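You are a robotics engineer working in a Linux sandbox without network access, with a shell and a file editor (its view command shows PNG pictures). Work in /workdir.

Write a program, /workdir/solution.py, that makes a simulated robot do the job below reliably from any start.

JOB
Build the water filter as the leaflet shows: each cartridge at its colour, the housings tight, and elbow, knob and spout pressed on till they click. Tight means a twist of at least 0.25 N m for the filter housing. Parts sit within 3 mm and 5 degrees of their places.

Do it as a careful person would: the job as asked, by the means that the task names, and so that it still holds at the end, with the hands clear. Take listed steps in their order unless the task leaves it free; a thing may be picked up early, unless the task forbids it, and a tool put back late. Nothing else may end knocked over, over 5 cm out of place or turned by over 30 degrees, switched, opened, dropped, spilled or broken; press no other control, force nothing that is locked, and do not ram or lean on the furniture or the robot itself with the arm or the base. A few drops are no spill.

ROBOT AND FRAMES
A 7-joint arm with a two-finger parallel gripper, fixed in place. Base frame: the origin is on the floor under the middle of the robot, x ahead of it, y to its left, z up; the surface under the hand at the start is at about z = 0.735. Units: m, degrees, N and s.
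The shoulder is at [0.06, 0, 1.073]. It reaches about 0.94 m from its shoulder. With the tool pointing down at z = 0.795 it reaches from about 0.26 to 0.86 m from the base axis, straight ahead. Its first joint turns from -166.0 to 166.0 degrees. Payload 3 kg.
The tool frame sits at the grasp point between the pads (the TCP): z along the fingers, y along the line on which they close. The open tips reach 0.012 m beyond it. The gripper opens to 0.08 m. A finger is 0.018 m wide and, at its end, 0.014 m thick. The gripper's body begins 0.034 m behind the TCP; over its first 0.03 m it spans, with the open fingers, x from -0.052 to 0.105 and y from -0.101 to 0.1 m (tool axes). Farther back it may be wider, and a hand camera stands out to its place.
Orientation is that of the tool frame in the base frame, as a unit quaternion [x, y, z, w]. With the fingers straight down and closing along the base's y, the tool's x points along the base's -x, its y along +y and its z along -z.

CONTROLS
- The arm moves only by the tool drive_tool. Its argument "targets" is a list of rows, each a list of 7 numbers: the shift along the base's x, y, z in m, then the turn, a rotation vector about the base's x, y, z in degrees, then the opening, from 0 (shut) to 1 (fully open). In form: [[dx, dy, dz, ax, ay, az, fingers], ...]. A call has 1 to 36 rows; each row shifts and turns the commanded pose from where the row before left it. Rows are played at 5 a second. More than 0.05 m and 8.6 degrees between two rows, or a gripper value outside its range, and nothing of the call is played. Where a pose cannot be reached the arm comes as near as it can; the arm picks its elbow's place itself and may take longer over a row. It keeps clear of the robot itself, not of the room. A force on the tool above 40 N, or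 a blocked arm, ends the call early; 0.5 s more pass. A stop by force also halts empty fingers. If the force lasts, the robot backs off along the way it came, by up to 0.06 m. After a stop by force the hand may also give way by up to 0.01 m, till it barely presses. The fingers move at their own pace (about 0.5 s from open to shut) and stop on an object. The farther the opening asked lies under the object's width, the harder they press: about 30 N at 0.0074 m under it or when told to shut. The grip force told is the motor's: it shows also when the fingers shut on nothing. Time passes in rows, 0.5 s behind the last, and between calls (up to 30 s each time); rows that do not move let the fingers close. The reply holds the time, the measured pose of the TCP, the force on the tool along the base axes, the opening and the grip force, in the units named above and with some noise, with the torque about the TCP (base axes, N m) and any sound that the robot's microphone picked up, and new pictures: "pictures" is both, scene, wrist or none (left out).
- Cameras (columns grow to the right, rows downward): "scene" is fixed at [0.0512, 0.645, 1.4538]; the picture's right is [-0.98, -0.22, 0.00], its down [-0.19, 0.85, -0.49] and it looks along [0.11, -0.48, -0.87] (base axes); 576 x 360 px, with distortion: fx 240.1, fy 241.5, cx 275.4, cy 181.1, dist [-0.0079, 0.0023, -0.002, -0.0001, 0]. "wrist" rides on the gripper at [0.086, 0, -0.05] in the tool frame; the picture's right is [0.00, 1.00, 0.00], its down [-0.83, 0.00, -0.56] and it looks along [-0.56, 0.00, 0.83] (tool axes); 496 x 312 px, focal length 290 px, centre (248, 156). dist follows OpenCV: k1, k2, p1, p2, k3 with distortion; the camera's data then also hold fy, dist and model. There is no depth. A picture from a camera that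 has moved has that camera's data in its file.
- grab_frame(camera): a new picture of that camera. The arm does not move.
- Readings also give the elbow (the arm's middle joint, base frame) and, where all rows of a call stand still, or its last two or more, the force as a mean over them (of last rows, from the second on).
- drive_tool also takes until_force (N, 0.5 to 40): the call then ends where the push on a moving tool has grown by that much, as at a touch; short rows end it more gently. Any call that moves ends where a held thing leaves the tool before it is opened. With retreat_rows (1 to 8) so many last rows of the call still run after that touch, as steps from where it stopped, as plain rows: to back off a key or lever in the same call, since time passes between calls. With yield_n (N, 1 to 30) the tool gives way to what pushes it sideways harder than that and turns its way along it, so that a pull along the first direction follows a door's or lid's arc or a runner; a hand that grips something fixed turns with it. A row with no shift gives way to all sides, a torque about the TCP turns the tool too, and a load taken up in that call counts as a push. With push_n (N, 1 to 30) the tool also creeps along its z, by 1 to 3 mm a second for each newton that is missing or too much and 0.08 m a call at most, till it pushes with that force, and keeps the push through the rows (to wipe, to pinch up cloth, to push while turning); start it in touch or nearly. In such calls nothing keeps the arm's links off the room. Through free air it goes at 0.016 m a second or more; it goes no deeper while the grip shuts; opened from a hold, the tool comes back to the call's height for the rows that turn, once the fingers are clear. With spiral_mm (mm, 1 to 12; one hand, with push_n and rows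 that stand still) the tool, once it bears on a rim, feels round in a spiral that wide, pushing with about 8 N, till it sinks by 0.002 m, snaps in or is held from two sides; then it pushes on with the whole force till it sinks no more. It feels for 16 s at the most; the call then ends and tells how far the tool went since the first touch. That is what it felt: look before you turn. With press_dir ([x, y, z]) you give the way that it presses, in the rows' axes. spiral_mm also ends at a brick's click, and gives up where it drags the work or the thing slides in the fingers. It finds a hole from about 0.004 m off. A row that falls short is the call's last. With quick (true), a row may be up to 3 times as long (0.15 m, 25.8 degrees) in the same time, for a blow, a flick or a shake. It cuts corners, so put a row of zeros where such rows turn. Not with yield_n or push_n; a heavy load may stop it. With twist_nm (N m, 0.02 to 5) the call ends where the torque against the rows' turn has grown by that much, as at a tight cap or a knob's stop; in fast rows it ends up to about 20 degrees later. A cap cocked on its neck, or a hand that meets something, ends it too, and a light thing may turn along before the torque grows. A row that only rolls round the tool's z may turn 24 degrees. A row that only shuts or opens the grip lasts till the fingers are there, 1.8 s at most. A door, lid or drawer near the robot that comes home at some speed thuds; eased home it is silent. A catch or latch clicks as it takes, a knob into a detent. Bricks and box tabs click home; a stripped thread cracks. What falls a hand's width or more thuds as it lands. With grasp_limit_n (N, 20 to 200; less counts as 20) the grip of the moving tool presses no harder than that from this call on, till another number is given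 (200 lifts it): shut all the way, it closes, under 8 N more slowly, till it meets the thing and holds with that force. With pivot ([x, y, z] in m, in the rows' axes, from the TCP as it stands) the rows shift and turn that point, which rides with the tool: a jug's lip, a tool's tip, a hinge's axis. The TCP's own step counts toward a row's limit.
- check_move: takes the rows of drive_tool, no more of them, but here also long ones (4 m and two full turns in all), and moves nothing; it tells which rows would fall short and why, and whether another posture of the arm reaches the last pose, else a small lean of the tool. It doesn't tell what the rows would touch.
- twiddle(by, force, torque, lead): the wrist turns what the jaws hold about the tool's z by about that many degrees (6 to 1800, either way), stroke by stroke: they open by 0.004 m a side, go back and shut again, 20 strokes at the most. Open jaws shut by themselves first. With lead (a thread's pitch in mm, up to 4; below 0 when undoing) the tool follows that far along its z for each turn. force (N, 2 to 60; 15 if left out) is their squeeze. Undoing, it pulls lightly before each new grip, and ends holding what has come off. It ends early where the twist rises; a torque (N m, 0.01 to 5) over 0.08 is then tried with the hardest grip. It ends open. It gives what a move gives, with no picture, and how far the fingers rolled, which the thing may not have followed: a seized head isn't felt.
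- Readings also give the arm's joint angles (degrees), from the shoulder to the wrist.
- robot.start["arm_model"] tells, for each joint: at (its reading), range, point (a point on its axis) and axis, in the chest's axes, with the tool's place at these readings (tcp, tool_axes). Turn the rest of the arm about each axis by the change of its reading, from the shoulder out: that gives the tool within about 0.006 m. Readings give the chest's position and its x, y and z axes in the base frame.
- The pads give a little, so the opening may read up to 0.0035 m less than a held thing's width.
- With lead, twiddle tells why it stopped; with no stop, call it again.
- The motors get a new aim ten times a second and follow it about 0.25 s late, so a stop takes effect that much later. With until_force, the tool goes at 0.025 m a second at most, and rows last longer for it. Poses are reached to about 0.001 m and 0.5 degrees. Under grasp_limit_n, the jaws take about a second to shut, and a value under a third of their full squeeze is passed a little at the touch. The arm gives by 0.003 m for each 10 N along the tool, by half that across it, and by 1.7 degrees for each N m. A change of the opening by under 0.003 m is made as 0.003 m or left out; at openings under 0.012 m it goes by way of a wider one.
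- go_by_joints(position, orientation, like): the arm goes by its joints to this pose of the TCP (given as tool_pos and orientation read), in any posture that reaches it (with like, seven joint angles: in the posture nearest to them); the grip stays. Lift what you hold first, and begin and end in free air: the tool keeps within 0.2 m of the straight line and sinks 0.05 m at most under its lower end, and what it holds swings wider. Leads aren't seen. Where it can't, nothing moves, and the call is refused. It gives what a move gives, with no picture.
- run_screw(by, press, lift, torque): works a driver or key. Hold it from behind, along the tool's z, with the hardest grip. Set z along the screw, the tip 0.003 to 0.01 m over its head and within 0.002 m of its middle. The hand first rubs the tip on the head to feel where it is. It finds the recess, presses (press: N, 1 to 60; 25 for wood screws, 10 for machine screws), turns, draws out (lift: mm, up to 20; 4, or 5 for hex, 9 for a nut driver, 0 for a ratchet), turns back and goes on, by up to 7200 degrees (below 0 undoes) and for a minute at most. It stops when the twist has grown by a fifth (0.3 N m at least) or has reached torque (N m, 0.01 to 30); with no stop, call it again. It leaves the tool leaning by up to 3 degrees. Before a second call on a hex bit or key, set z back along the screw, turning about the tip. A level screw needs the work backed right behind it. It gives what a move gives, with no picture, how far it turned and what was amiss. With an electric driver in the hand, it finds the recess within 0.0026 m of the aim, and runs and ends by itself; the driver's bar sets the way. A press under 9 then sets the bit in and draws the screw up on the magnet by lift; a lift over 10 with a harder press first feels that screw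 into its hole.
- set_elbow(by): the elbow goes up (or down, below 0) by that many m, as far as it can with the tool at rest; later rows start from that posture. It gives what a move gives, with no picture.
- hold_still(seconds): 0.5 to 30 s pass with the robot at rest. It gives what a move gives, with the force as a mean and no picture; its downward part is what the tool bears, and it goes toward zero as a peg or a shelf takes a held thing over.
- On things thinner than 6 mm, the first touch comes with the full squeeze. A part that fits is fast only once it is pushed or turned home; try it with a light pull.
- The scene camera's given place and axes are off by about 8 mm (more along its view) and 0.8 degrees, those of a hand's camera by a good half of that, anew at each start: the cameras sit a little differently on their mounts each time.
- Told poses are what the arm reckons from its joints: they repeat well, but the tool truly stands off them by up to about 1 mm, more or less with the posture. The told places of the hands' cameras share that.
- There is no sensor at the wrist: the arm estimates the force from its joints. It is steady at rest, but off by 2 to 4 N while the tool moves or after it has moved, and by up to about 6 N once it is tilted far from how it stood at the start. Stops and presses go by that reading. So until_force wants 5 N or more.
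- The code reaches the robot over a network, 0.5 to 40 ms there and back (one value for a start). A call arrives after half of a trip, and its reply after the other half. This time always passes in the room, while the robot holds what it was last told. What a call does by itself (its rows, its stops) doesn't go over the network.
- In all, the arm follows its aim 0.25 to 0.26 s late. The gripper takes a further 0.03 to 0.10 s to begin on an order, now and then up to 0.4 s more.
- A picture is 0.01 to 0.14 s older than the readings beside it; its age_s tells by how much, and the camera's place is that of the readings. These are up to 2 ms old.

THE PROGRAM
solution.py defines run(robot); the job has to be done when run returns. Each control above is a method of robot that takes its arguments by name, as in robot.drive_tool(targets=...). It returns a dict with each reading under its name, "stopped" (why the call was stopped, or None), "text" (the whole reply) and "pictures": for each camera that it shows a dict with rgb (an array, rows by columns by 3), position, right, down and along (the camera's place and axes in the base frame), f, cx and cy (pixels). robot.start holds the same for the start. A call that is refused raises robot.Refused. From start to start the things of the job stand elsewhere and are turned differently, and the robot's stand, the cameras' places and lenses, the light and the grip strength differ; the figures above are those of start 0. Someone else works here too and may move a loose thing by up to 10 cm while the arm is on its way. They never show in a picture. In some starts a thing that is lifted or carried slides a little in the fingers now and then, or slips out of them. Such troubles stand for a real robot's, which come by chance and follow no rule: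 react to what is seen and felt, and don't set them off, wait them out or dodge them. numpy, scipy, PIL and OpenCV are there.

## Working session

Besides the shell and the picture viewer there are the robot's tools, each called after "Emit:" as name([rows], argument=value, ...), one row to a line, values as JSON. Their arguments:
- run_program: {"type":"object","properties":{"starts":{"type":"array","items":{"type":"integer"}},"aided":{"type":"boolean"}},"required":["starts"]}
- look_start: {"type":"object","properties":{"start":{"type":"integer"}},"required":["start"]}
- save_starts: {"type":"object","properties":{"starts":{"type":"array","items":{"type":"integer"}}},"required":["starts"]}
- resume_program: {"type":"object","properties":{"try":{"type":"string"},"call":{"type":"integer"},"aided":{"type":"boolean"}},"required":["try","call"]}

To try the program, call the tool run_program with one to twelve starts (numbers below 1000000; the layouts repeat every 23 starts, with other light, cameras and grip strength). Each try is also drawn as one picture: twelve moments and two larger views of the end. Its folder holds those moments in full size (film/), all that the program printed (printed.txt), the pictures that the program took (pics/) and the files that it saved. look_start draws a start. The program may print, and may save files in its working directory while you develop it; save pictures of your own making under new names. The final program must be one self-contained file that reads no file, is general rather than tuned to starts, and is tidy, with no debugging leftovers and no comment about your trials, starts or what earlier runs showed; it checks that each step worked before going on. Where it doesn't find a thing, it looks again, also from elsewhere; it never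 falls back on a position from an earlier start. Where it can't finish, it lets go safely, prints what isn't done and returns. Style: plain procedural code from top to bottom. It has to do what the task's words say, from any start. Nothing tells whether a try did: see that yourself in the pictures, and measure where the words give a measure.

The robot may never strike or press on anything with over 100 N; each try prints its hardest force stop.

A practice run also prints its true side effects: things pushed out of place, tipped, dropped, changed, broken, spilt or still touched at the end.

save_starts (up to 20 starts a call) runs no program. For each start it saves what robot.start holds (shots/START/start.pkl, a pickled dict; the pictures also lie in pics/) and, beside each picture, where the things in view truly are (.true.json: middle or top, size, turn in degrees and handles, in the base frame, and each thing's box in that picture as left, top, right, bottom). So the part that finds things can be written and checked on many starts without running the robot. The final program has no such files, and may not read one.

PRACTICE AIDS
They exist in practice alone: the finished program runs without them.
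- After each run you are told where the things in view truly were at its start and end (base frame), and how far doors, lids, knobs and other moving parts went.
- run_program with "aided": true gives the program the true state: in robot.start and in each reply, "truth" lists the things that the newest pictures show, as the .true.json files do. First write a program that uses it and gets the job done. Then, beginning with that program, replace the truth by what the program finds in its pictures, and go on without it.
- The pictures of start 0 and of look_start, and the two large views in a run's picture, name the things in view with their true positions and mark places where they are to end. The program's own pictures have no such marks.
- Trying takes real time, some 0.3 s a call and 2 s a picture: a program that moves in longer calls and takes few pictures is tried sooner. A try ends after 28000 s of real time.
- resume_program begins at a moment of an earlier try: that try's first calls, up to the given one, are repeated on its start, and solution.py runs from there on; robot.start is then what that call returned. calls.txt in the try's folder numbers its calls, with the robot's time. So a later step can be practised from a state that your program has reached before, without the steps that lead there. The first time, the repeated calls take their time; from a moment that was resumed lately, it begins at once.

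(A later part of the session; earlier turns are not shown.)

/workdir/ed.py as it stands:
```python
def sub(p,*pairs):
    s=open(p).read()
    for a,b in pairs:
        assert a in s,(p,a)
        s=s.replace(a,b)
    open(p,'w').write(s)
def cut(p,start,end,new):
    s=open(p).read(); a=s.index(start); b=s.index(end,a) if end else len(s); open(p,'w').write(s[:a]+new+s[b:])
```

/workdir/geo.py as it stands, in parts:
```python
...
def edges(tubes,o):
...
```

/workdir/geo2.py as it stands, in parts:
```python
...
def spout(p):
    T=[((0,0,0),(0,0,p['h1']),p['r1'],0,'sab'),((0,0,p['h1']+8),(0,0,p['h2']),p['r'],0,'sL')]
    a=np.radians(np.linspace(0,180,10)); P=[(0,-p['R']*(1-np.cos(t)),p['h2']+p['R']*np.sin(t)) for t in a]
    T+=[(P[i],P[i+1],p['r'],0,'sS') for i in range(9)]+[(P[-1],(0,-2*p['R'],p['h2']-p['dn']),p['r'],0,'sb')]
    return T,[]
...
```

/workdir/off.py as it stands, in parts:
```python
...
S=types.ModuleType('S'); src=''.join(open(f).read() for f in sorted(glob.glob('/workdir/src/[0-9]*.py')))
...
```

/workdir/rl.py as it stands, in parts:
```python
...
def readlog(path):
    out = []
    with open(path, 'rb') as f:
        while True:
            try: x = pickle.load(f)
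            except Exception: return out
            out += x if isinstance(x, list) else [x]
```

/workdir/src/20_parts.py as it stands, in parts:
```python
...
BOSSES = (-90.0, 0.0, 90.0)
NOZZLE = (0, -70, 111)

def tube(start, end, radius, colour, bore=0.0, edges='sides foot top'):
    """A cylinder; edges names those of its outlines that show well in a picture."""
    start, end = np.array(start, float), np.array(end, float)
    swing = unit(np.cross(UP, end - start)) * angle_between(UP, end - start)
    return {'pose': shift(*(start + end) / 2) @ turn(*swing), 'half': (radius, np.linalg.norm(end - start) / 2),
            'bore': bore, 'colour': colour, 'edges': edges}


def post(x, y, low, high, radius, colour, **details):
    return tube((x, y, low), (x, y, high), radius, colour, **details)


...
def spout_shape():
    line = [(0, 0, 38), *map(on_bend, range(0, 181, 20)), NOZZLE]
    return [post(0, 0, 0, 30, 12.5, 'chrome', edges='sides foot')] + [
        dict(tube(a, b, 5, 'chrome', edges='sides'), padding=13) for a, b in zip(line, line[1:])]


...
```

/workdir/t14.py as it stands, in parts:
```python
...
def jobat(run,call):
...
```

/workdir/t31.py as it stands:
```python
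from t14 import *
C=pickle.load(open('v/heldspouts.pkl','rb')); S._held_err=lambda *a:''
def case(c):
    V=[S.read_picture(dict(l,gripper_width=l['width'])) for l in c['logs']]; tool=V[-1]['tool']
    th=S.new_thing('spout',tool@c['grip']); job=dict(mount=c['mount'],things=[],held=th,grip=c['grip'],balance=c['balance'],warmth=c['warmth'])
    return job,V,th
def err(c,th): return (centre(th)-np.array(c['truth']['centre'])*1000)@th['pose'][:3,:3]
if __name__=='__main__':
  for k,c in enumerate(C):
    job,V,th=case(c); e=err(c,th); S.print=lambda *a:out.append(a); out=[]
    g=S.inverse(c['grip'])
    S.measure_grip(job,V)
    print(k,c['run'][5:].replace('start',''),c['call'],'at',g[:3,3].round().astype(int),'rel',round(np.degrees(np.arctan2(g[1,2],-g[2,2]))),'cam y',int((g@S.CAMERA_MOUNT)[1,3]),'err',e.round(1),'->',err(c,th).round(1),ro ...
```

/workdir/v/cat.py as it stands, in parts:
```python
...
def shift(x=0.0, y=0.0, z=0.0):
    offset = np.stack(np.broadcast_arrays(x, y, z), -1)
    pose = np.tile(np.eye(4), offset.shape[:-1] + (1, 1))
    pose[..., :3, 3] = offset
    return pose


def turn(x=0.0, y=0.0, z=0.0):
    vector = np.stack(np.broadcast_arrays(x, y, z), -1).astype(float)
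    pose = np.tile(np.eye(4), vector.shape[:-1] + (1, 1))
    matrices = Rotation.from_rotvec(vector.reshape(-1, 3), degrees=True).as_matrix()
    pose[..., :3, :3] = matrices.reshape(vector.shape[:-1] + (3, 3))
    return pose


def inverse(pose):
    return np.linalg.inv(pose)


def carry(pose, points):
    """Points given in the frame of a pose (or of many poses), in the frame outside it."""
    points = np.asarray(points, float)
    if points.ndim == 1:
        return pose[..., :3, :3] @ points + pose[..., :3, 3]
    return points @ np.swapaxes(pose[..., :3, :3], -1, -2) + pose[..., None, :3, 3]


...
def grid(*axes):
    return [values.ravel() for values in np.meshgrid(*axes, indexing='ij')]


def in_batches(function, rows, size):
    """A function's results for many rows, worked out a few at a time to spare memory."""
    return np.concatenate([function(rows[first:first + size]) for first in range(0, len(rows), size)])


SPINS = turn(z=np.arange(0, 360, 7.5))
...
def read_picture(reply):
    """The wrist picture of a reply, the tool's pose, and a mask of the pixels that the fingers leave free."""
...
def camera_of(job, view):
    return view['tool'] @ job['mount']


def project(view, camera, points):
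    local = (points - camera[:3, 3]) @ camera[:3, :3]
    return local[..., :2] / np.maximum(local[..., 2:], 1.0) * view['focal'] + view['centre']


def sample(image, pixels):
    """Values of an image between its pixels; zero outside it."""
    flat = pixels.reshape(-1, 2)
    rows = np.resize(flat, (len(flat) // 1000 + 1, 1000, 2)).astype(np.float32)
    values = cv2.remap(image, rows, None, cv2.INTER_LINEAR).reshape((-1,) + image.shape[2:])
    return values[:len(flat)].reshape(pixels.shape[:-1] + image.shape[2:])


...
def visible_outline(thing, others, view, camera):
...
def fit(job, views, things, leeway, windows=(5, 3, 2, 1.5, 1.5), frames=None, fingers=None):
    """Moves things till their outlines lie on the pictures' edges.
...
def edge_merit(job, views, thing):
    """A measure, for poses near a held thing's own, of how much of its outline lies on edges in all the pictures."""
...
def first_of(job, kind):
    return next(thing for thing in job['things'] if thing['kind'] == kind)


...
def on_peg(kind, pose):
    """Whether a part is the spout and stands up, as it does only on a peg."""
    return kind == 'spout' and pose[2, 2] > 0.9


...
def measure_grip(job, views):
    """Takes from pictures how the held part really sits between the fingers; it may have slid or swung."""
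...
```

```bash
cd /workdir && cat > t32.py <<'EOF'
from t31 import *
from functools import partial
def measure(job,views,spout,log):
    tool=views[-1]['tool']; views=[dict(v,tool=tool) for v in views]; before=spout['pose']
    hinge=before@S.shift(*S.carry(S.inverse(before),tool[:3,3]))
    swing,roll=S.grid(np.arange(-10,10.1,1),np.arange(-10,10.1,0.5))
    opts=[]
    for sink in (0,6,12):
        th=dict(spout,pose=S.shift(z=-sink)@before); edges=S.edge_merit(job,views,th)
        poses=S.shift(z=-sink)@hinge@S.turn(swing,roll)@S.inverse(hinge)@before
        m=edges(poses)-0.004*np.hypot(swing,roll); k=np.argmax(m); th['pose']=poses[k]
        f=S.fit(job,views,[th],[0.15,0.4,LZ,1,1,0.2],(3,2,1.5,1.5),[S.shift(z=-sink)@hinge])[0]
        opts.append((th,f,S.edge_merit(job,views,th)(th['pose'][None])[0]))
    return opts
LZ=float(sys.argv[1])
for k,c in enumerate(C):
    job,V,th=case(c); g=S.inverse(c['grip'])
    if not(S.on_peg('spout',th['pose']) and g[2,3]>150) or k in (46,79,80,81,88): continue
    e=err(c,th); opts=measure(job,V,th,None)
    print(k,e.round(1),c['truth']['tilt'],'|',' | '.join(f"{err(c,o).round(1)} {f:.2f} {m:.2f}" for o,f,m in opts))
EOF
timeout 570 python3 t32.py 4
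```

```text
0 [ 0.3  0.2 -3.1] 1 | [0.4 6.2 1.8] 0.63 0.77 | [ 5.   5.5 -9. ] 0.43 0.58 | [  0.    8.  -19.4] 0.67 0.66
1 [ 1.   4.  -3.9] 2 | [ 1.3  7.6 -2.2] 0.79 0.74 | [ 4.1  6.2 -8.5] 0.53 0.59 | [  3.8   6.7 -17.5] 0.48 0.55
2 [ 2.4  5.2 -2.9] 2 | [ 0.7  8.9 -0.9] 0.65 0.82 | [ 0.6 10.7 -3.2] 0.62 0.76 | [  0.6  11.4 -15.9] 0.81 0.69
3 [ 1.8  6.9 -5.3] 3 | [ 0.6  3.3 -3.1] 0.74 0.80 | [  0.4   5.2 -10.8] 0.61 0.78 | [  1.4  15.8 -23.4] 0.51 0.81
4 [-0.1 -0.1  0.4] 0 | [ 0.3  2.2 -6.2] 0.76 0.75 | [ 0.3  2.4 -6.9] 0.81 0.76 | [ 0.3  2.6 -8.6] 0.79 0.75
5 [ 0.3 -0.6 -0.4] 1 | [ 0.6  0.4 -1.7] 0.88 0.77 | [ 2.2  3.2 -2.3] 0.83 0.70 | [  2.2   4.  -11.1] 0.77 0.65
6 [0.2 1.8 1.4] 0 | [ 0.4  2.8 -0.1] 0.83 0.85 | [ 0.5  3.2 -2. ] 0.86 0.88 | [ 0.6  4.9 -8.7] 0.78 0.83
7 [-1.6  1.6 -1.2] 1 | [-0.8  1.8  0.2] 0.85 0.81 | [-0.7  2.4 -2.2] 0.85 0.79 | [ -0.7   4.1 -10.1] 0.73 0.68
8 [-0.1  0.4  0.4] 0 | [-0.3 -2.5  0.6] 0.69 0.81 | [-0.2 -2.9 -4.4] 0.71 0.81 | [-1.1 -5.  -6.4] 0.74 0.77
9 [-0.8  0.5  0.6] 0 | [-0.9  1.2 -1.6] 0.77 0.84 | [-0.9  1.8 -4.1] 0.81 0.83 | [-0.8  2.  -5.5] 0.77 0.80
10 [ 0.7  0.4 -2. ] 0 | [1.2 3.6 0.3] 0.84 0.78 | [ 2.8  8.  -0.1] 0.81 0.78 | [  3.9   3.9 -17.8] 0.58 0.59
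11 [-0.2  0.2 -0.5] 0 | [0.  0.1 0.5] 0.81 0.64 | [ 1.7  3.6 -8.1] 0.66 0.59 | [  0.4   5.1 -12.7] 0.69 0.67
12 [1.6 0.3 1. ] 0 | [ 2.4  7.5 -2.2] 0.81 0.77 | [ 0.9  8.5 -3.8] 0.70 0.83 | [ 1.  10.7 -5.7] 0.73 0.82
13 [ 0.9 -1.1  0.1] 0 | [0.7 2.9 0.2] 0.88 0.85 | [ 0.6  4.5 -1. ] 0.83 0.81 | [  0.3   6.9 -12.3] 0.76 0.75
14 [ 0.5 -0.2 -0.3] 0 | [0.8 5.7 1. ] 0.70 0.77 | [ 3.8  5.1 -4.6] 0.50 0.62 | [  3.7   4.  -13.5] 0.51 0.60
15 [-0.1  1.8 -0.4] 0 | [ 0.6  7.5 -0.5] 0.72 0.79 | [ 1.7 12.8 -5.2] 0.82 0.76 | [  0.7   8.7 -13.2] 0.67 0.76
16 [ 1.1  0.7 -0.5] 0 | [ 1.6  1.2 -0.9] 0.83 0.82 | [ 1.7  1.8 -3.1] 0.78 0.81 | [  1.5   3.8 -12.6] 0.64 0.65
17 [-0.3  0.5  0.2] 0 | [-0.3  1.  -0.7] 0.87 0.85 | [-0.4  1.3 -1.7] 0.85 0.86 | [ -0.1   3.3 -10.4] 0.79 0.79
18 [-0.6  1.3 11.3] 0 | [ 1.5 16.6  3.9] 0.85 0.80 | [0.3 4.7 1.7] 0.76 0.79 | [0.1 3.4 0.8] 0.79 0.81
19 [ 1.3 -2.7 -1.1] 1 | [ 1.   3.5 -2.2] 0.88 0.81 | [ 0.9  4.9 -2.5] 0.76 0.78 | [  0.7   5.2 -13.4] 0.57 0.66
20 [0.6 0.2 0.9] 0 | [ 0.6  1.8 -3.8] 0.89 0.79 | [-0.6  9.9 -3.1] 0.73 0.82 | [ 2.2  7.9 -4.9] 0.65 0.79
21 [-0.5 -0.3 -0.3] 1 | [ 0.1  3.2 -1.3] 0.82 0.80 | [ 0.1  2.  -3.8] 0.80 0.81 | [ 0.1  2.5 -5.5] 0.80 0.80
22 [-0.4 -0.   0. ] 1 | [ 0.1  4.9 -1.3] 0.80 0.85 | [-0.1  2.2 -5.1] 0.75 0.85 | [ -0.    3.6 -12.9] 0.77 0.75
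23 [ 0.4 -0.   0.6] 0 | [0.7 5.  0.3] 0.72 0.74 | [ 0.7  6.8 -1.9] 0.75 0.72 | [  0.3   6.9 -12. ] 0.61 0.68
24 [-0.1 -0.4  1. ] 0 | [1.  6.3 0.1] 0.77 0.72 | [ 0.8  5.6 -0.6] 0.70 0.76 | [  1.8   7.9 -14.8] 0.59 0.75
26 [-1.7 -0.1  1.4] 1 | [-1.2  1.4 -2.4] 0.87 0.83 | [-1.2  1.8 -3.9] 0.88 0.81 | [-1.1  2.1 -5.2] 0.84 0.81
29 [-0.3  0.  -0.4] 0 | [-0.5  6.   1. ] 0.85 0.75 | [-0.5  7.6 -5.2] 0.84 0.77 | [-0.5  8.1 -6.5] 0.86 0.76
32 [0.7 0.  0.1] 0 | [-0.4  6.6 -0.8] 0.62 0.78 | [-0.4  8.8 -0.2] 0.73 0.76 | [-0.5  9.4 -6.1] 0.66 0.76
37 [-0.9 -0.9 -2.1] 1 | [-0.1  0.6 -3.9] 0.86 0.77 | [-0.1  1.  -5.6] 0.88 0.77 | [-0.1  1.2 -6.9] 0.82 0.76
39 [-0.   0.2 -0.4] 0 | [ 0.   1.  -1.8] 0.88 0.86 | [ 0.1  1.4 -3.2] 0.87 0.87 | [  0.1   3.1 -10.8] 0.71 0.78
44 [-0.3 -0.  -2.9] 1 | [ 0.3  1.4 -4.4] 0.80 0.81 | [ 0.9  7.7 -9.6] 0.80 0.76 | [  0.7   3.6 -13.6] 0.75 0.80
45 [-3.5  6.   0.9] 5 | [ 1.5 -6.7 -0.5] 0.71 0.87 | [ 1.1 -2.4 -3.9] 0.79 0.86 | [  1.1  -1.4 -10.2] 0.80 0.85
47 [-1.5  1.1  0.9] 0 | [-1.   2.8 -0.3] 0.87 0.80 | [-1.   2.9 -3.5] 0.88 0.81 | [-0.9  4.  -8. ] 0.64 0.82
48 [ 0.6 -0.7  1.1] 0 | [ 0.8  1.  -3.7] 0.79 0.77 | [ 0.8  1.2 -5. ] 0.81 0.77 | [  0.9   2.6 -11.1] 0.78 0.70
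49 [-0.3  1.2 -0.6] 0 | [-0.6  2.1 -1.6] 0.85 0.85 | [-0.6  2.5 -3.2] 0.87 0.84 | [ -0.4   4.9 -13.4] 0.77 0.79
50 [1.  0.8 0.4] 0 | [ 0.9  4.2 -2.6] 0.86 0.82 | [ 0.9  3.3 -5.7] 0.82 0.85 | [ 0.9  4.1 -6.1] 0.82 0.84
51 [-0.2  2.2 13.2] 0 | [0.1 6.7 3.4] 0.78 0.83 | [0.1 6.9 1.9] 0.82 0.83 | [0.2 7.1 1.2] 0.85 0.81
52 [-0.   0.1 13. ] 2 | [0.2 4.3 5.2] 0.76 0.89 | [0.2 4.7 3.2] 0.79 0.89 | [0.4 6.1 1.6] 0.76 0.87
53 [ 0.2 -0.5 13.6] 2 | [0.3 3.1 5. ] 0.74 0.89 | [0.3 3.5 3.4] 0.78 0.89 | [0.3 4.  2.7] 0.75 0.88
54 [ 1.2  2.3 11.4] 1 | [-0.   5.4  3.5] 0.87 0.87 | [-0.   5.8  2.2] 0.83 0.86 | [-0.   7.  -2.6] 0.84 0.85
55 [ 0.1  2.  -0.2] 0 | [ 0.1  2.5 -2. ] 0.88 0.86 | [ 0.1  2.9 -3.3] 0.90 0.86 | [ 0.2  4.2 -8.6] 0.78 0.79
56 [ 0.8  0.6 -0.4] 0 | [ 0.8  1.7 -2. ] 0.85 0.84 | [ 1.   2.5 -4.2] 0.78 0.83 | [  1.1   3.8 -10.9] 0.78 0.74
57 [0.2 0.8 0.5] 0 | [-0.   1.6 -3.5] 0.87 0.79 | [-0.   2.  -5.1] 0.89 0.81 | [ 0.1  2.4 -7.1] 0.78 0.76
58 [ 1.7  2.9 13. ] 1 | [ 2.  16.8  6.1] 0.75 0.72 | [2.2 4.9 0.5] 0.86 0.76 | [ 2.2  5.5 -0.1] 0.84 0.76
60 [ 1.1 -0.6 -0.9] 1 | [ 1.8  4.8 -1.5] 0.85 0.84 | [ 1.8  5.2 -3.1] 0.82 0.84 | [ 1.7  2.5 -5.9] 0.71 0.82
61 [-0.6 -0.1  1.2] 1 | [-0.2  0.4 -0.3] 0.84 0.80 | [-0.2  0.5 -0.6] 0.85 0.81 | [ -0.1   2.6 -10.3] 0.68 0.71
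62 [0.2 0.1 0.3] 1 | [ 0.3  1.2 -2.3] 0.90 0.82 | [ 0.3  1.5 -3.6] 0.85 0.84 | [  0.6   3.7 -12.4] 0.83 0.80
63 [-0.3  0.5  0.5] 0 | [-0.1  1.5 -2.2] 0.90 0.83 | [-0.1  1.6 -2.8] 0.90 0.83 | [-0.   1.8 -3.8] 0.86 0.84
64 [ 1.5 -0.2 -0.2] 0 | [ 1.4  0.  -1.3] 0.73 0.86 | [ 1.6  5.8 -2.5] 0.78 0.85 | [  1.6   3.  -16. ] 0.65 0.79
65 [ 0.6 -0.5  0.1] 0 | [ 0.7  0.7 -2.2] 0.83 0.91 | [ 0.8  1.6 -5.5] 0.82 0.90 | [ 0.8  1.9 -7. ] 0.80 0.87
66 [0.4 0.2 1.6] 1 | [-0.   1.5 -2.8] 0.87 0.85 | [ 0.   1.8 -4.3] 0.82 0.85 | [ 0.   2.  -5.5] 0.88 0.86
67 [-0.4  0.5  0.2] 0 | [-0.3  6.  -0.3] 0.76 0.84 | [ -0.3   3.3 -10.6] 0.87 0.74 | [ -0.3   3.5 -11.3] 0.82 0.73
68 [0.1 0.3 0.6] 0 | [ 1.   6.6 -1.2] 0.80 0.92 | [ 0.6  2.9 -2.4] 0.94 0.90 | [  1.8   5.9 -12. ] 0.67 0.90
69 [-1.4 -0.4  0.6] 1 | [-0.5  1.3 -2.8] 0.80 0.87 | [-0.4  2.5 -7.4] 0.88 0.87 | [-0.4  2.6 -8.4] 0.86 0.85
70 [ 0.6 -0.  -0.2] 0 | [-0.2  0.8 -1.8] 0.84 0.84 | [-0.1  1.3 -3.9] 0.84 0.83 | [-0.1  1.6 -5.5] 0.83 0.83
71 [0.5 1.1 0.5] 0 | [ 0.9  1.8 -3.4] 0.87 0.83 | [ 1.   2.4 -6.1] 0.90 0.84 | [ 0.9  2.8 -8. ] 0.89 0.83
72 [0.7 0.1 0.9] 0 | [ 0.1  1.  -3.3] 0.81 0.81 | [ 0.1  1.2 -4.8] 0.80 0.80 | [ 0.1  1.5 -6.1] 0.80 0.81
73 [-0.7  1.   0. ] 0 | [-0.3  2.2 -3.7] 0.83 0.86 | [-0.3  2.5 -4.9] 0.86 0.87 | [ -0.1   3.8 -10.3] 0.77 0.74
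74 [ 0.1 -0.5 -0.1] 0 | [-0.  -0.  -0.9] 0.82 0.86 | [ 0.   1.  -5.3] 0.80 0.80 | [  0.2   2.5 -12. ] 0.84 0.79
75 [-1.4 -0.1 -0.8] 1 | [-0.3  1.1 -3.3] 0.88 0.80 | [-0.3  1.6 -5.4] 0.86 0.80 | [-0.3  1.9 -7. ] 0.85 0.79
76 [-0.4 -0.5  0.4] 0 | [ 0.1 -0.5  1.3] 0.90 0.90 | [ 0.1  1.2 -4.7] 0.87 0.87 | [ 0.1  1.9 -7.6] 0.86 0.86
77 [0.2 0.6 0.1] 0 | [ 0.7  1.5 -2.2] 0.82 0.86 | [ 0.8  2.1 -4.6] 0.82 0.87 | [ 0.8  2.6 -7. ] 0.79 0.87
78 [-6.4  1.3 -1.7] 5 | [ 0.   1.8 -2.5] 0.92 0.85 | [ 0.   1.9 -3.3] 0.92 0.87 | [  1.1  10.5 -13.1] 0.60 0.70
83 [-0.4  0.4  0.1] 1 | [ 0.   1.4 -2.5] 0.82 0.79 | [ 0.   1.8 -4.8] 0.86 0.78 | [ 0.1  2.3 -6.6] 0.70 0.78
84 [ 0.3 -1.  -0.3] 0 | [ 0.6  3.6 -4.1] 0.74 0.74 | [ 0.4  1.8 -7.2] 0.77 0.74 | [  0.5   2.5 -10.4] 0.69 0.74
85 [-1.8  0.7  0.5] 1 | [-0.5  1.8 -3.8] 0.84 0.81 | [-0.5  1.9 -4.7] 0.84 0.81 | [-0.5  2.2 -6. ] 0.82 0.80
86 [-6.9  5.4 -1.5] 6 | [-0.1  1.7 -2.2] 0.88 0.76 | [-0.1  1.9 -3.3] 0.90 0.74 | [ 1.   3.8 -6.6] 0.60 0.74
87 [-5.9  7.7 -1.5] 7 | [-0.2 11.3  3. ] 0.58 0.70 | [ 0.2  2.3 -3.8] 0.86 0.71 | [ 0.1  2.5 -4.8] 0.86 0.72
89 [1.2 1.5 0.2] 0 | [ 0.9  2.9 -0.7] 0.87 0.73 | [  2.1  12.6 -10.9] 0.88 0.72 | [  2.1  13.2 -13.1] 0.93 0.78
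90 [1.1 2.4 1.3] 0 | [ 1.4 10.   0.8] 0.87 0.63 | [  2.6  11.1 -10.9] 0.96 0.72 | [  2.1  11.6 -12.9] 0.96 0.72
91 [-1.3  2.5  1.3] 1 | [ 0.4 -4.4 -1.4] 0.76 0.73 | [ 0.4 -4.2 -4.7] 0.77 0.73 | [ 0.4 -3.9 -9.2] 0.72 0.75
92 [-0.9  2.4  2.1] 1 | [ 0.3 -3.2  0.7] 0.88 0.81 | [ 0.2 -3.2 -3. ] 0.88 0.81 | [ 0.2 -1.3 -7.3] 0.90 0.80
93 [-0.8  0.9 -0.4] 0 | [-0.7  1.6 -1.5] 0.84 0.87 | [-0.7  2.6 -6.1] 0.78 0.79 | [ -0.5   3.8 -10.7] 0.82 0.78
94 [-1.6  1.2  0.8] 1 | [-0.9  1.8 -1.6] 0.88 0.79 | [-0.9  2.1 -3.2] 0.84 0.81 | [-0.7  3.6 -9.3] 0.75 0.74
95 [0.1 0.6 0.3] 0 | [ 0.2  6.  -1.8] 0.81 0.79 | [ 0.1  6.8 -3.9] 0.86 0.77 | [-0.7 10.9 -3.6] 0.74 0.75
96 [0.2 0.9 0.9] 0 | [ 0.6  2.3 -4.2] 0.84 0.79 | [ 0.7  2.9 -7.1] 0.88 0.79 | [ 0.7  3.2 -8.5] 0.79 0.78
97 [-0.3  0.8 -1. ] 0 | [-0.4  2.5 -4.6] 0.81 0.84 | [-0.4  2.8 -6.1] 0.83 0.84 | [-0.3  3.2 -8.2] 0.78 0.82
98 [-0.7 -0.1  0.7] 0 | [-0.1  1.1 -2. ] 0.86 0.86 | [-0.1  1.6 -4.2] 0.87 0.85 | [-0.1  2.  -6. ] 0.84 0.83
99 [-0.5  0.5  0.8] 0 | [-0.3 -0.2  2.7] 0.91 0.84 | [-0.3  0.2  1.2] 0.87 0.82 | [-0.3  2.3 -9.1] 0.78 0.74
100 [0.5 2.2 1.5] 0 | [ 0.2  2.7 -0.9] 0.79 0.82 | [-0.3 11.8 -4.8] 0.86 0.75 | [-0.3 11.6 -7.4] 0.84 0.74
```

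```bash
cd /workdir && cat > t33.py <<'EOF'
from t31 import *
ims=[]
for k in map(int,sys.argv[1:]):
    c=C[k]; job,V,th=case(c); v=V[-1]; cam=S.camera_of(job,v); z=6
    S.print=lambda *a:0; S.measure_grip(job,V)
    for draw in (0,1):
        im=cv2.resize((v['rgb'][:,:,::-1]*255).astype(np.uint8),None,fx=z,fy=z,interpolation=cv2.INTER_CUBIC)
        if draw:
            P,_=S.visible_outline(th,[],v,cam)
            for q in (S.project(v,cam,P)+.5)*z-.5: cv2.circle(im,tuple(np.round(q).astype(int)),2,(0,255,0),-1)
            for r,h in ((12.5,30),(5,38)):
              for q in (S.project(v,cam,S.carry(th['pose'],r*S.SPINS[::2,:3,0]+[0,0,h]))+.5)*z-.5: cv2.circle(im,tuple(np.round(q).astype(int)),2,(0,0,255),-1)
        cc=S.project(v,cam,S.carry(th['pose'],(0,0,20)))*z
        ims.append(cv2.getRectSubPix(im,(300,480),tuple(cc)))
ims=ims[::2]+ims[1::2]
cv2.imwrite('v/a.png',np.vstack([np.hstack(ims[:len(ims)//2]),np.hstack(ims[len(ims)//2:])]))
EOF
python3 t33.py 76 67 95 84 23
```

```text
(no output)
```

View /workdir/v/a.png

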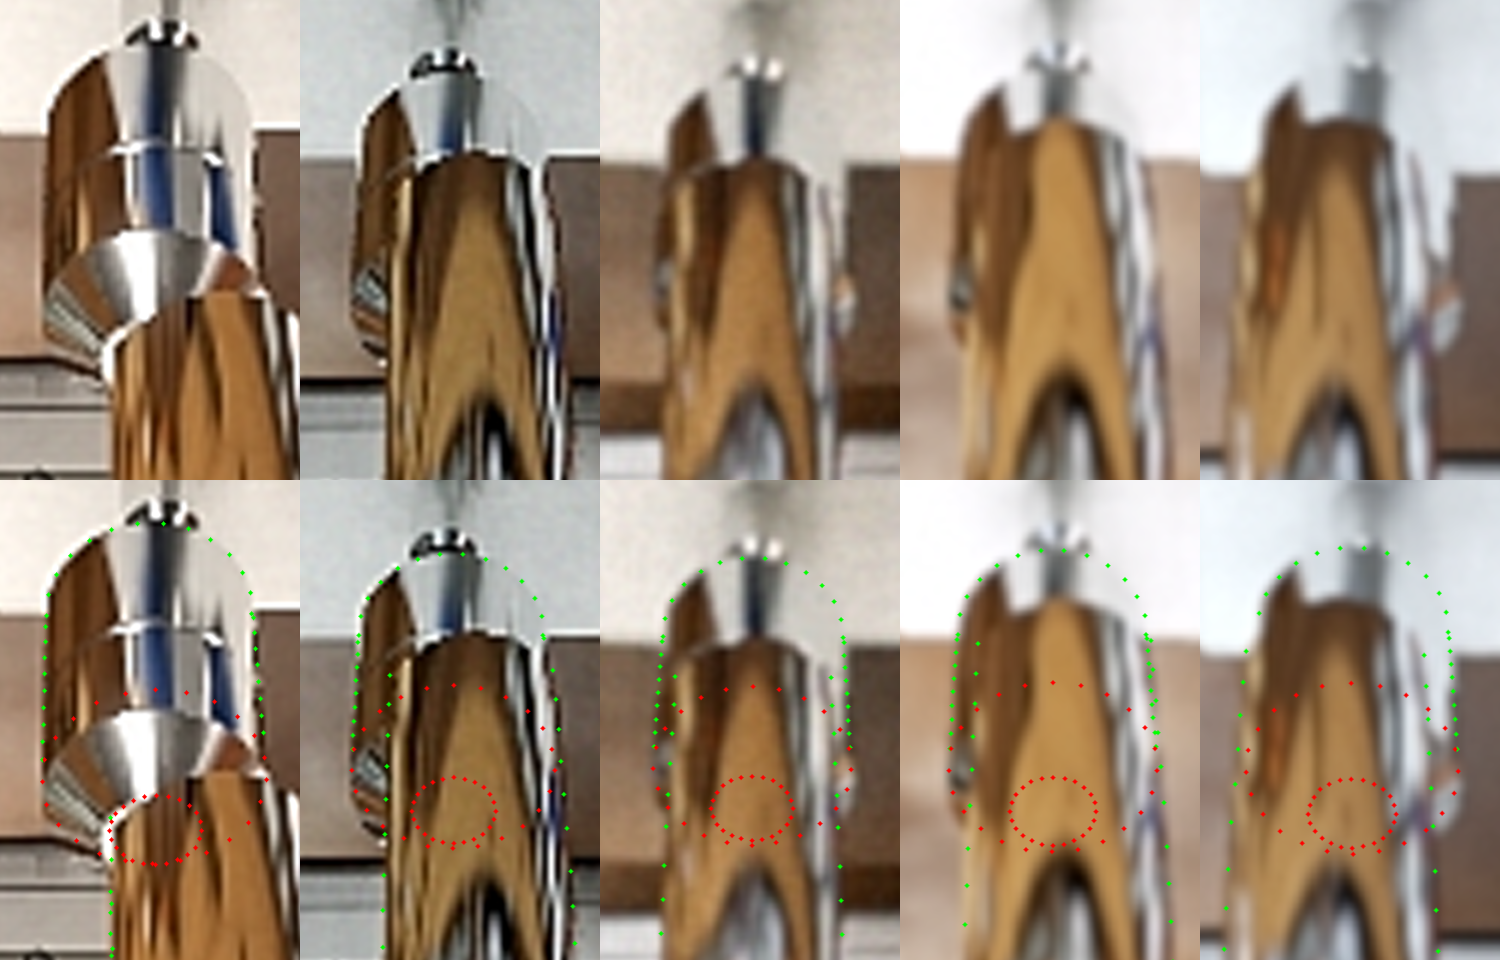

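```bash
cd /workdir && sed -i 's/for r,h in ((12.5,30),(5,38)):/for r,h in ((5,111),):/; s/+\[0,0,h\]/+[0,-70,h]/' t33.py && python3 t33.py 76 67 95 84 23 && cp v/a.png v/b.png && python3 t33.py 74 98 65 68 8 && python3 -c "
import cv2,numpy as np
a=cv2.imread('v/a.png');b=cv2.imread('v/b.png');cv2.imwrite('v/c.png',np.vstack([b[480:],a[480:]]))"
```

```text
(no output)
```

View /workdir/v/c.png

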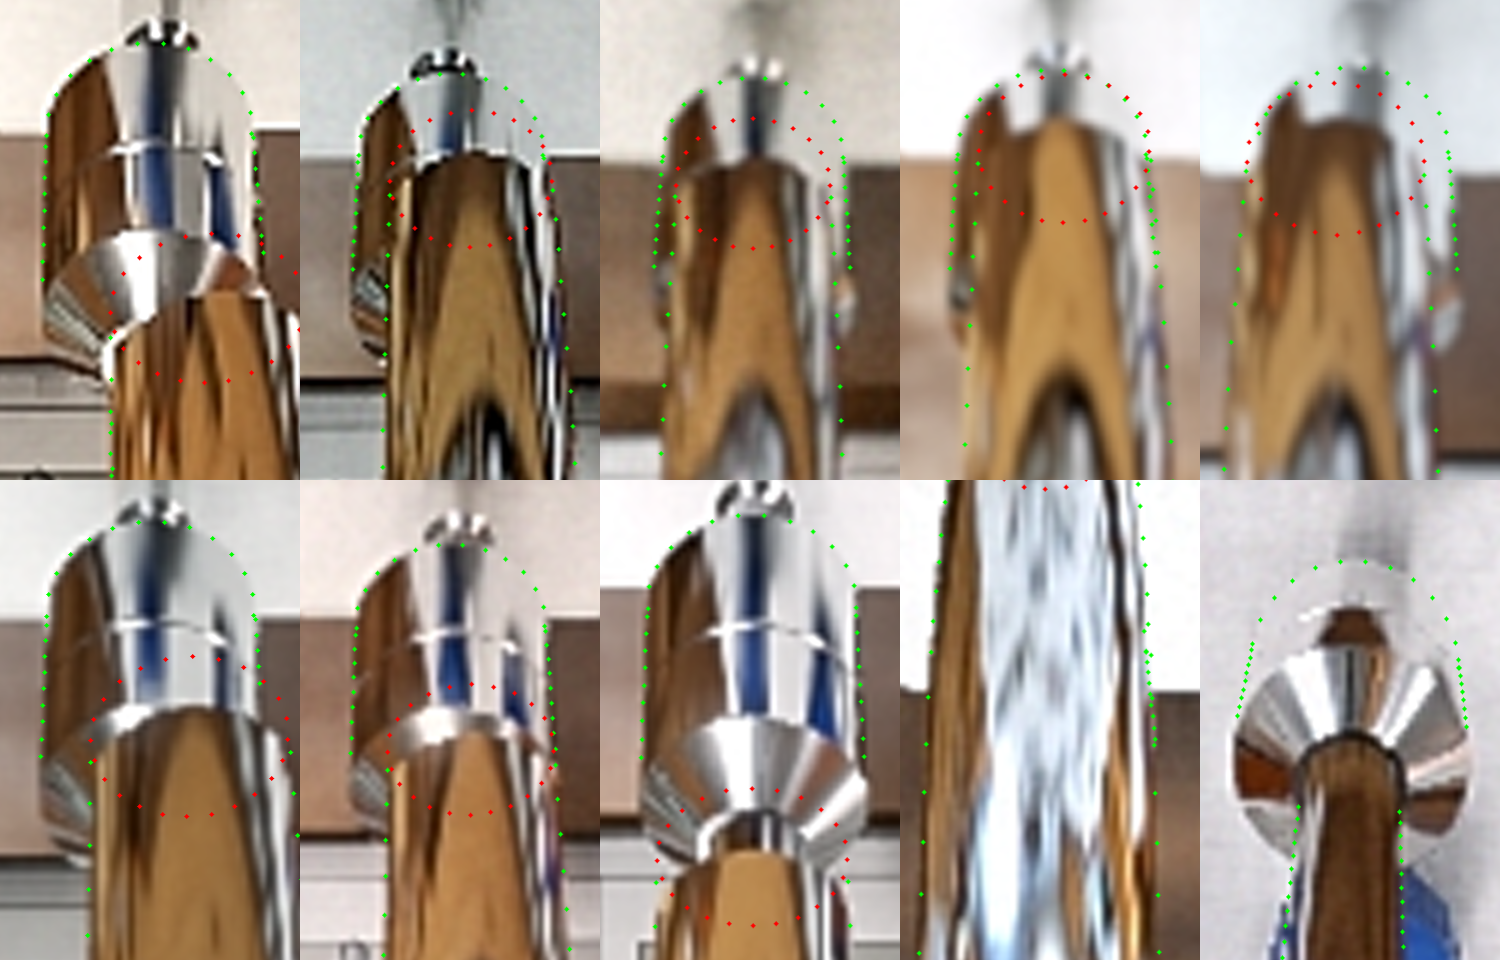

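```bash
cd /workdir && cat > t34.py <<'EOF'
from t14 import *
ims=[]
for run,call,pics in (('041_start115',657,(169,170,171)),('041_start113',870,(229,230,231))):
    job=jobat(run,call); L=readlog('runs/'+run+'/log.pkl'); th=S.first_of(job,'spout')
    for p in pics:
        v=S.read_picture(dict(L[p],gripper_width=L[p]['width'])); cam=S.camera_of(job,v); z=8
        im=cv2.resize((v['rgb'][:,:,::-1]*255).astype(np.uint8),None,fx=z,fy=z,interpolation=cv2.INTER_CUBIC)
        P,_=S.visible_outline(th,[],v,cam)
        for q in (S.project(v,cam,P)+.5)*z-.5: cv2.circle(im,tuple(np.round(q).astype(int)),2,(0,255,0),-1)
        for h,col in ((111,(0,0,255)),(116,(255,0,255))):
            for q in (S.project(v,cam,S.carry(th['pose'],5*S.SPINS[::3,:3,0]+[0,-70,h]))+.5)*z-.5: cv2.circle(im,tuple(np.round(q).astype(int)),2,col,-1)
        cc=S.project(v,cam,S.carry(th['pose'],(0,-65,125)))*z
        ims.append(cv2.rotate(cv2.getRectSubPix(im,(480,480),tuple(cc)),cv2.ROTATE_180))
cv2.imwrite('v/a.png',np.vstack([np.hstack(ims[:3]),np.hstack(ims[3:])]))
EOF
python3 t34.py
```

```text
(no output)
```

View /workdir/v/a.png

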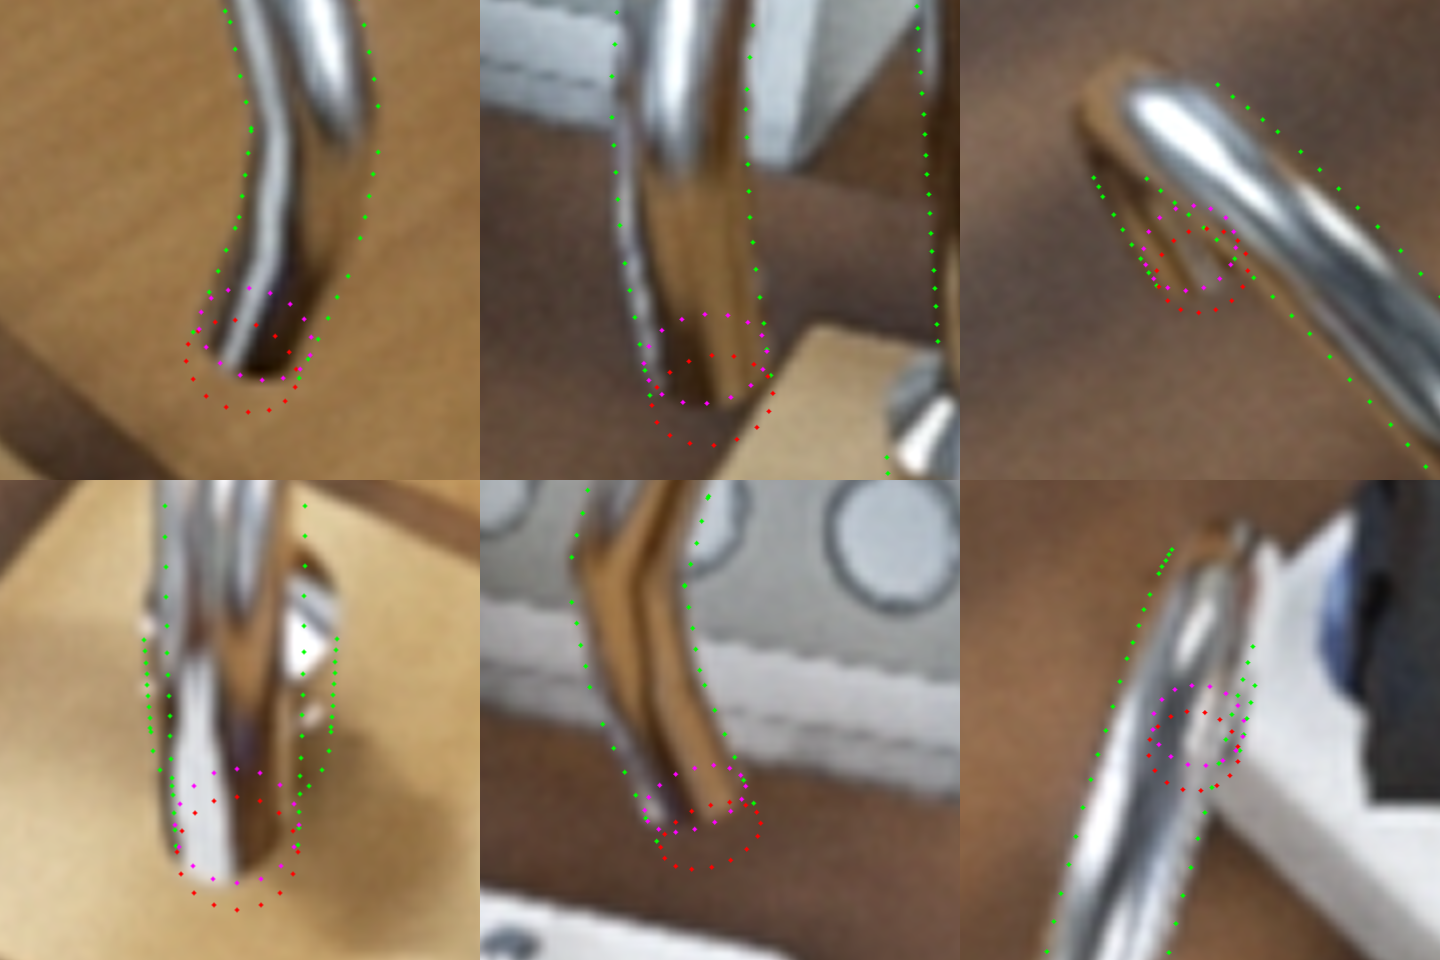

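```bash
cd /workdir && cat > t35.py <<'EOF'
from t31 import *
R={}
for k,c in enumerate(C):
    job,V,th=case(c); g=S.inverse(c['grip']); e=err(c,th)
    if not(S.on_peg('spout',th['pose']) and g[2,3]>150) or np.abs(e).max()>1.2 or (g@S.CAMERA_MOUNT)[1,3]>-120: continue
    v=V[-1]; cam=S.camera_of(job,v)
    for name,y,r,hs in (('nozzle',-70,5,np.arange(112,121,.5)),('collar',0,12.5,np.arange(26,40,1.)),('foot',0,12.5,np.arange(-4,6,1.))):
        out=[]
        for h in hs:
            a=np.radians(np.linspace(-140,-40,9)); P=S.carry(th['pose'],np.c_[r*np.cos(a),y+r*np.sin(a),h+0*a]); px=S.project(v,cam,P)
            out.append(np.linalg.norm(S.sample(v['rgb'],px+[0,.75])-S.sample(v['rgb'],px-[0,.75]),axis=1).mean())
        R.setdefault(name,[]).append(hs[np.argmax(out)])
for n in R: print(n,np.median(R[n]),np.array(R[n]))
EOF
python3 t35.py
```

```text
nozzle 115.5 [116.  115.5 115.5 115.  116.  116.5 115.5 115.5 115.5 115.5 116.5 115.  116.  115.5 115.5 116.5 115.  117.  114.5 116.5 115.5 115.  115.  115.5 116.  115.  115.  114.5 114.5 115.  115.5 115.5 116.5
 116.5 115.5 115.5 115.  115.5 116.  115. ]
collar 34.0 [35. 37. 27. 35. 34. 36. 35. 34. 36. 33. 36. 36. 27. 28. 35. 27. 38. 38. 31. 30. 33. 27. 32. 34. 35. 26. 30. 27. 34. 33. 34. 34. 28. 37. 33. 36. 33. 35. 34. 34.]
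foot 1.0 [ 2.  3.  1.  0.  2.  3.  1.  1.  1.  2.  2.  2.  3.  3.  2.  1.  2.  3. -1.  4. -1.  1.  1.  2.  2.  3. -2. -3. -1.  1.  0.  0.  0.  3.  1.  1. -1.  3.  0.  0.]
```

```bash
cd /workdir && cat > e2.py <<'EOF'
from ed import sub
sub('src/20_parts.py',
("NOZZLE = (0, -70, 111)","NOZZLE = (0, -70, 115.5)"),
("""    return [post(0, 0, 0, 30, 12.5, 'chrome', edges='sides foot')] + [
        dict(tube(a, b, 5, 'chrome', edges='sides'), padding=13) for a, b in zip(line, line[1:])]
""","""    return [post(0, 0, 1, 30, 12.5, 'chrome', edges='sides foot')] + [
        dict(tube(a, b, 5, 'chrome', edges='sides top' if b == NOZZLE else 'sides'), padding=13)
        for a, b in zip(line, line[1:])]
"""))
EOF
PYTHONPATH=. python3 e2.py; cat > t32.py <<'EOF'
from t31 import *
def measure(job,views,spout):
    tool=views[-1]['tool']; views=[dict(v,tool=tool) for v in views]; before=spout['pose']
    hinge=before@S.shift(*S.carry(S.inverse(before),tool[:3,3]))
    swing,roll,sink=S.grid(np.arange(-10,10.1,.5),np.arange(-10,10.1,0.5),np.arange(0,15,1.5))
    edges=S.edge_merit(job,views,spout)
    poses=S.shift(z=-sink)@hinge@S.turn(swing,roll)@S.inverse(hinge)@before
    m=S.in_batches(edges,poses,2000)
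    opts=[]
    for pen in (PEN,):
        k=np.argmax(m-pen*(np.minimum(np.abs(swing),4)+sink/4)); th=dict(spout,pose=poses[k])
        f=S.fit(job,views,[th],[0.15,0.4,1,0.4,1,0.2],(2.5,2,1.5),[S.shift(z=-sink[k])@hinge])[0]
        opts.append((th,f,(swing[k],roll[k],sink[k]),m[k]-m[(swing==0)&(sink==0)].max()))
    return opts
PEN=float(sys.argv[1])
for k,c in enumerate(C):
    job,V,th=case(c); g=S.inverse(c['grip'])
    if not(S.on_peg('spout',th['pose']) and g[2,3]>150) or k in (46,79,80,81,88): continue
    e=err(c,th); opts=measure(job,V,th)
    if np.abs(e).max()>2.2 or np.abs(err(c,opts[0][0])).max()>2.2 or opts[0][2][0] or opts[0][2][2]:
      print(k,e.round(1),c['truth']['tilt'],'|',' | '.join(f"{err(c,o).round(1)} {f:.2f} {np.array(m)} {gain:.3f}" for o,f,m,gain in opts))
EOF
timeout 570 python3 t32.py 0.01
```

```text
0 [ 0.3  0.2 -3.1] 1 | [ 0.6  1.2 -3. ] 0.77 [ 1.  -0.5  0. ] 0.049
1 [ 1.   4.  -3.9] 2 | [ 1.5  2.9 -4.6] 0.75 [-0.5 -0.5  0. ] 0.025
2 [ 2.4  5.2 -2.9] 2 | [ 0.8  8.7 -2.8] 0.59 [2.5 1.5 0. ] 0.062
3 [ 1.8  6.9 -5.3] 3 | [  0.8   6.8 -19.3] 0.61 [ 0.   1.  13.5] 0.179
4 [-0.1 -0.1  0.4] 0 | [ 0.2  1.5 -4. ] 0.75 [ 1.  -0.5  4.5] 0.034
6 [0.2 1.8 1.4] 0 | [ 0.4  2.7 -1. ] 0.79 [0.5 0.  1.5] 0.026
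8 [-0.1  0.4  0.4] 0 | [-0.2 -2.4  0.6] 0.68 [-2.  0.  0.] 0.107
9 [-0.8  0.5  0.6] 0 | [-0.9  0.8 -0.4] 0.72 [0.5 0.  0. ] 0.006
10 [ 0.7  0.4 -2. ] 0 | [ 1.2  0.3 -4.5] 0.82 [ 0.  -0.5  3. ] 0.013
12 [1.6 0.3 1. ] 0 | [ 2.2  5.8 -0.1] 0.71 [ 4.  -0.5  0. ] 0.081
13 [ 0.9 -1.1  0.1] 0 | [ 0.7  3.1 -4. ] 0.83 [3.5 0.5 4.5] 0.058
14 [ 0.5 -0.2 -0.3] 0 | [ 0.9  0.7 -2. ] 0.72 [ 1.  -0.5  1.5] 0.048
15 [-0.1  1.8 -0.4] 0 | [-0.1  2.4 -3.3] 0.72 [0.5 0.  3. ] 0.019
17 [-0.3  0.5  0.2] 0 | [-0.3  1.2 -2.8] 0.87 [0.5 0.  3. ] 0.014
18 [-0.6  1.3 11.3] 0 | [0.2 4.2 9.6] 0.65 [ 1.  -0.5  1.5] 0.029
19 [ 1.3 -2.7 -1.1] 1 | [ 1.   1.8 -1.3] 0.80 [3. 0. 0.] 0.104
20 [0.6 0.2 0.9] 0 | [ 0.5  1.1 -1.5] 0.86 [0.  0.  1.5] 0.012
21 [-0.5 -0.3 -0.3] 1 | [ 0.   2.1 -0.5] 0.74 [ 1.  -0.5  0. ] 0.058
22 [-0.4 -0.   0. ] 1 | [-0.2  1.  -2.2] 0.80 [ 1.  -0.5  1.5] 0.040
23 [ 0.4 -0.   0.6] 0 | [0.8 3.7 0.1] 0.60 [2.5 0.  0. ] 0.052
24 [-0.1 -0.4  1. ] 0 | [ 0.8  4.9 -2.2] 0.79 [ 3.5 -1.   3. ] 0.087
26 [-1.7 -0.1  1.4] 1 | [-1.2  0.4  1. ] 0.75 [ 0.5 -0.5  0. ] 0.009
29 [-0.3  0.  -0.4] 0 | [-0.4  0.8 -2. ] 0.83 [0.5 0.  1.5] 0.022
37 [-0.9 -0.9 -2.1] 1 | [-0.2  0.2 -2.5] 0.82 [ 0.5 -0.5  0. ] 0.014
44 [-0.3 -0.  -2.9] 1 | [ 0.3  1.  -3.5] 0.79 [ 0.5 -0.5  0. ] 0.023
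45 [-3.5  6.   0.9] 5 | [ 1.1 -3.2 -7. ] 0.77 [-7.5 -4.   9. ] 0.194
47 [-1.5  1.1  0.9] 0 | [-1.   2.1 -1.7] 0.79 [ 0.  -0.5  3. ] 0.022
48 [ 0.6 -0.7  1.1] 0 | [ 0.8  0.2 -1.3] 0.72 [0.5 0.  1.5] 0.019
50 [1.  0.8 0.4] 0 | [ 0.7  1.4 -0.9] 0.71 [0.5 0.  0. ] 0.019
51 [-0.2  2.2 13.2] 0 | [ 0.1  5.1 10.8] 0.56 [1.5 0.  1.5] 0.041
52 [-0.   0.1 13. ] 2 | [ 0.2  2.6 11.2] 0.71 [1.  0.  1.5] 0.082
53 [ 0.2 -0.5 13.6] 2 | [ 0.2  1.8 12. ] 0.71 [1.  0.  1.5] 0.060
54 [ 1.2  2.3 11.4] 1 | [ 0.   3.8 10.8] 0.64 [0.5 0.5 0. ] 0.008
56 [ 0.8  0.6 -0.4] 0 | [ 0.8  1.2 -0.3] 0.75 [0.5 0.  0. ] 0.015
57 [0.2 0.8 0.5] 0 | [-0.1  0.5 -0.2] 0.76 [-0.5  0.   0. ] 0.012
58 [ 1.7  2.9 13. ] 1 | [1.9 1.7 2.9] 0.63 [-1.5 -0.5  9. ] 0.059
60 [ 1.1 -0.6 -0.9] 1 | [ 1.8  4.3 -1.3] 0.83 [ 3.5 -0.5  0. ] 0.079
62 [0.2 0.1 0.3] 1 | [0.3 0.5 0.1] 0.86 [0.5 0.  0. ] 0.014
64 [ 1.5 -0.2 -0.2] 0 | [ 1.4 -0.1 -1.2] 0.70 [0.  0.  1.5] 0.037
67 [-0.4  0.5  0.2] 0 | [-0.3  5.7 -0.9] 0.73 [3.5 0.  0. ] 0.048
68 [0.1 0.3 0.6] 0 | [ 0.2  0.9 -6. ] 0.83 [0. 0. 6.] 0.048
69 [-1.4 -0.4  0.6] 1 | [-0.5  0.5 -0.8] 0.73 [ 0.5 -1.   1.5] 0.015
71 [0.5 1.1 0.5] 0 | [ 0.8  0.8 -0.6] 0.74 [-0.5  0.   0. ] 0.016
72 [0.7 0.1 0.9] 0 | [ 0.1 -0.1  0.2] 0.75 [-0.5  0.5  0. ] 0.007
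74 [ 0.1 -0.5 -0.1] 0 | [ 0.   0.1 -2.5] 0.84 [0.5 0.  1.5] 0.014
77 [0.2 0.6 0.1] 0 | [ 0.7  1.3 -2.6] 0.81 [ 0.  -0.5  1.5] 0.010
78 [-6.4  1.3 -1.7] 5 | [ 0.   1.4 -1.8] 0.87 [ 0. -5.  0.] 0.000
83 [-0.4  0.4  0.1] 1 | [ 0.   1.  -2.2] 0.83 [ 0.5 -0.5  1.5] 0.014
84 [ 0.3 -1.  -0.3] 0 | [ 0.4  0.1 -1.6] 0.72 [0.5 0.  1.5] 0.012
85 [-1.8  0.7  0.5] 1 | [-0.5  0.7  0.1] 0.79 [-0.5 -1.   0. ] 0.018
86 [-6.9  5.4 -1.5] 6 | [-0.3  5.5 -0.4] 0.74 [ 0. -5.  0.] 0.000
87 [-5.9  7.7 -1.5] 7 | [ 0.2  1.7 -2.9] 0.79 [-4.5 -5.   1.5] 0.060
89 [1.2 1.5 0.2] 0 | [ 2.1 13.9 -0.1] 0.71 [ 8.5 -1.5  0. ] 0.097
90 [1.1 2.4 1.3] 0 | [ 2.4 12.3 -2.3] 0.72 [ 7.  -1.5  3. ] 0.096
91 [-1.3  2.5  1.3] 1 | [ 0.7 -6.8  1.4] 0.58 [-7.5 -1.5  0. ] 0.097
92 [-0.9  2.4  2.1] 1 | [ 0.9 -9.  -2. ] 0.66 [-9.  -1.5  4.5] 0.091
93 [-0.8  0.9 -0.4] 0 | [-0.7  1.4 -2. ] 0.80 [0.5 0.  1.5] 0.027
94 [-1.6  1.2  0.8] 1 | [-1.   1.5 -1.5] 0.84 [ 0.  -0.5  1.5] 0.014
96 [0.2 0.9 0.9] 0 | [ 0.5  1.4 -1.7] 0.72 [ 0.  -0.5  1.5] 0.008
97 [-0.3  0.8 -1. ] 0 | [-0.5  1.7 -2.6] 0.76 [0.5 0.5 0. ] 0.006
```

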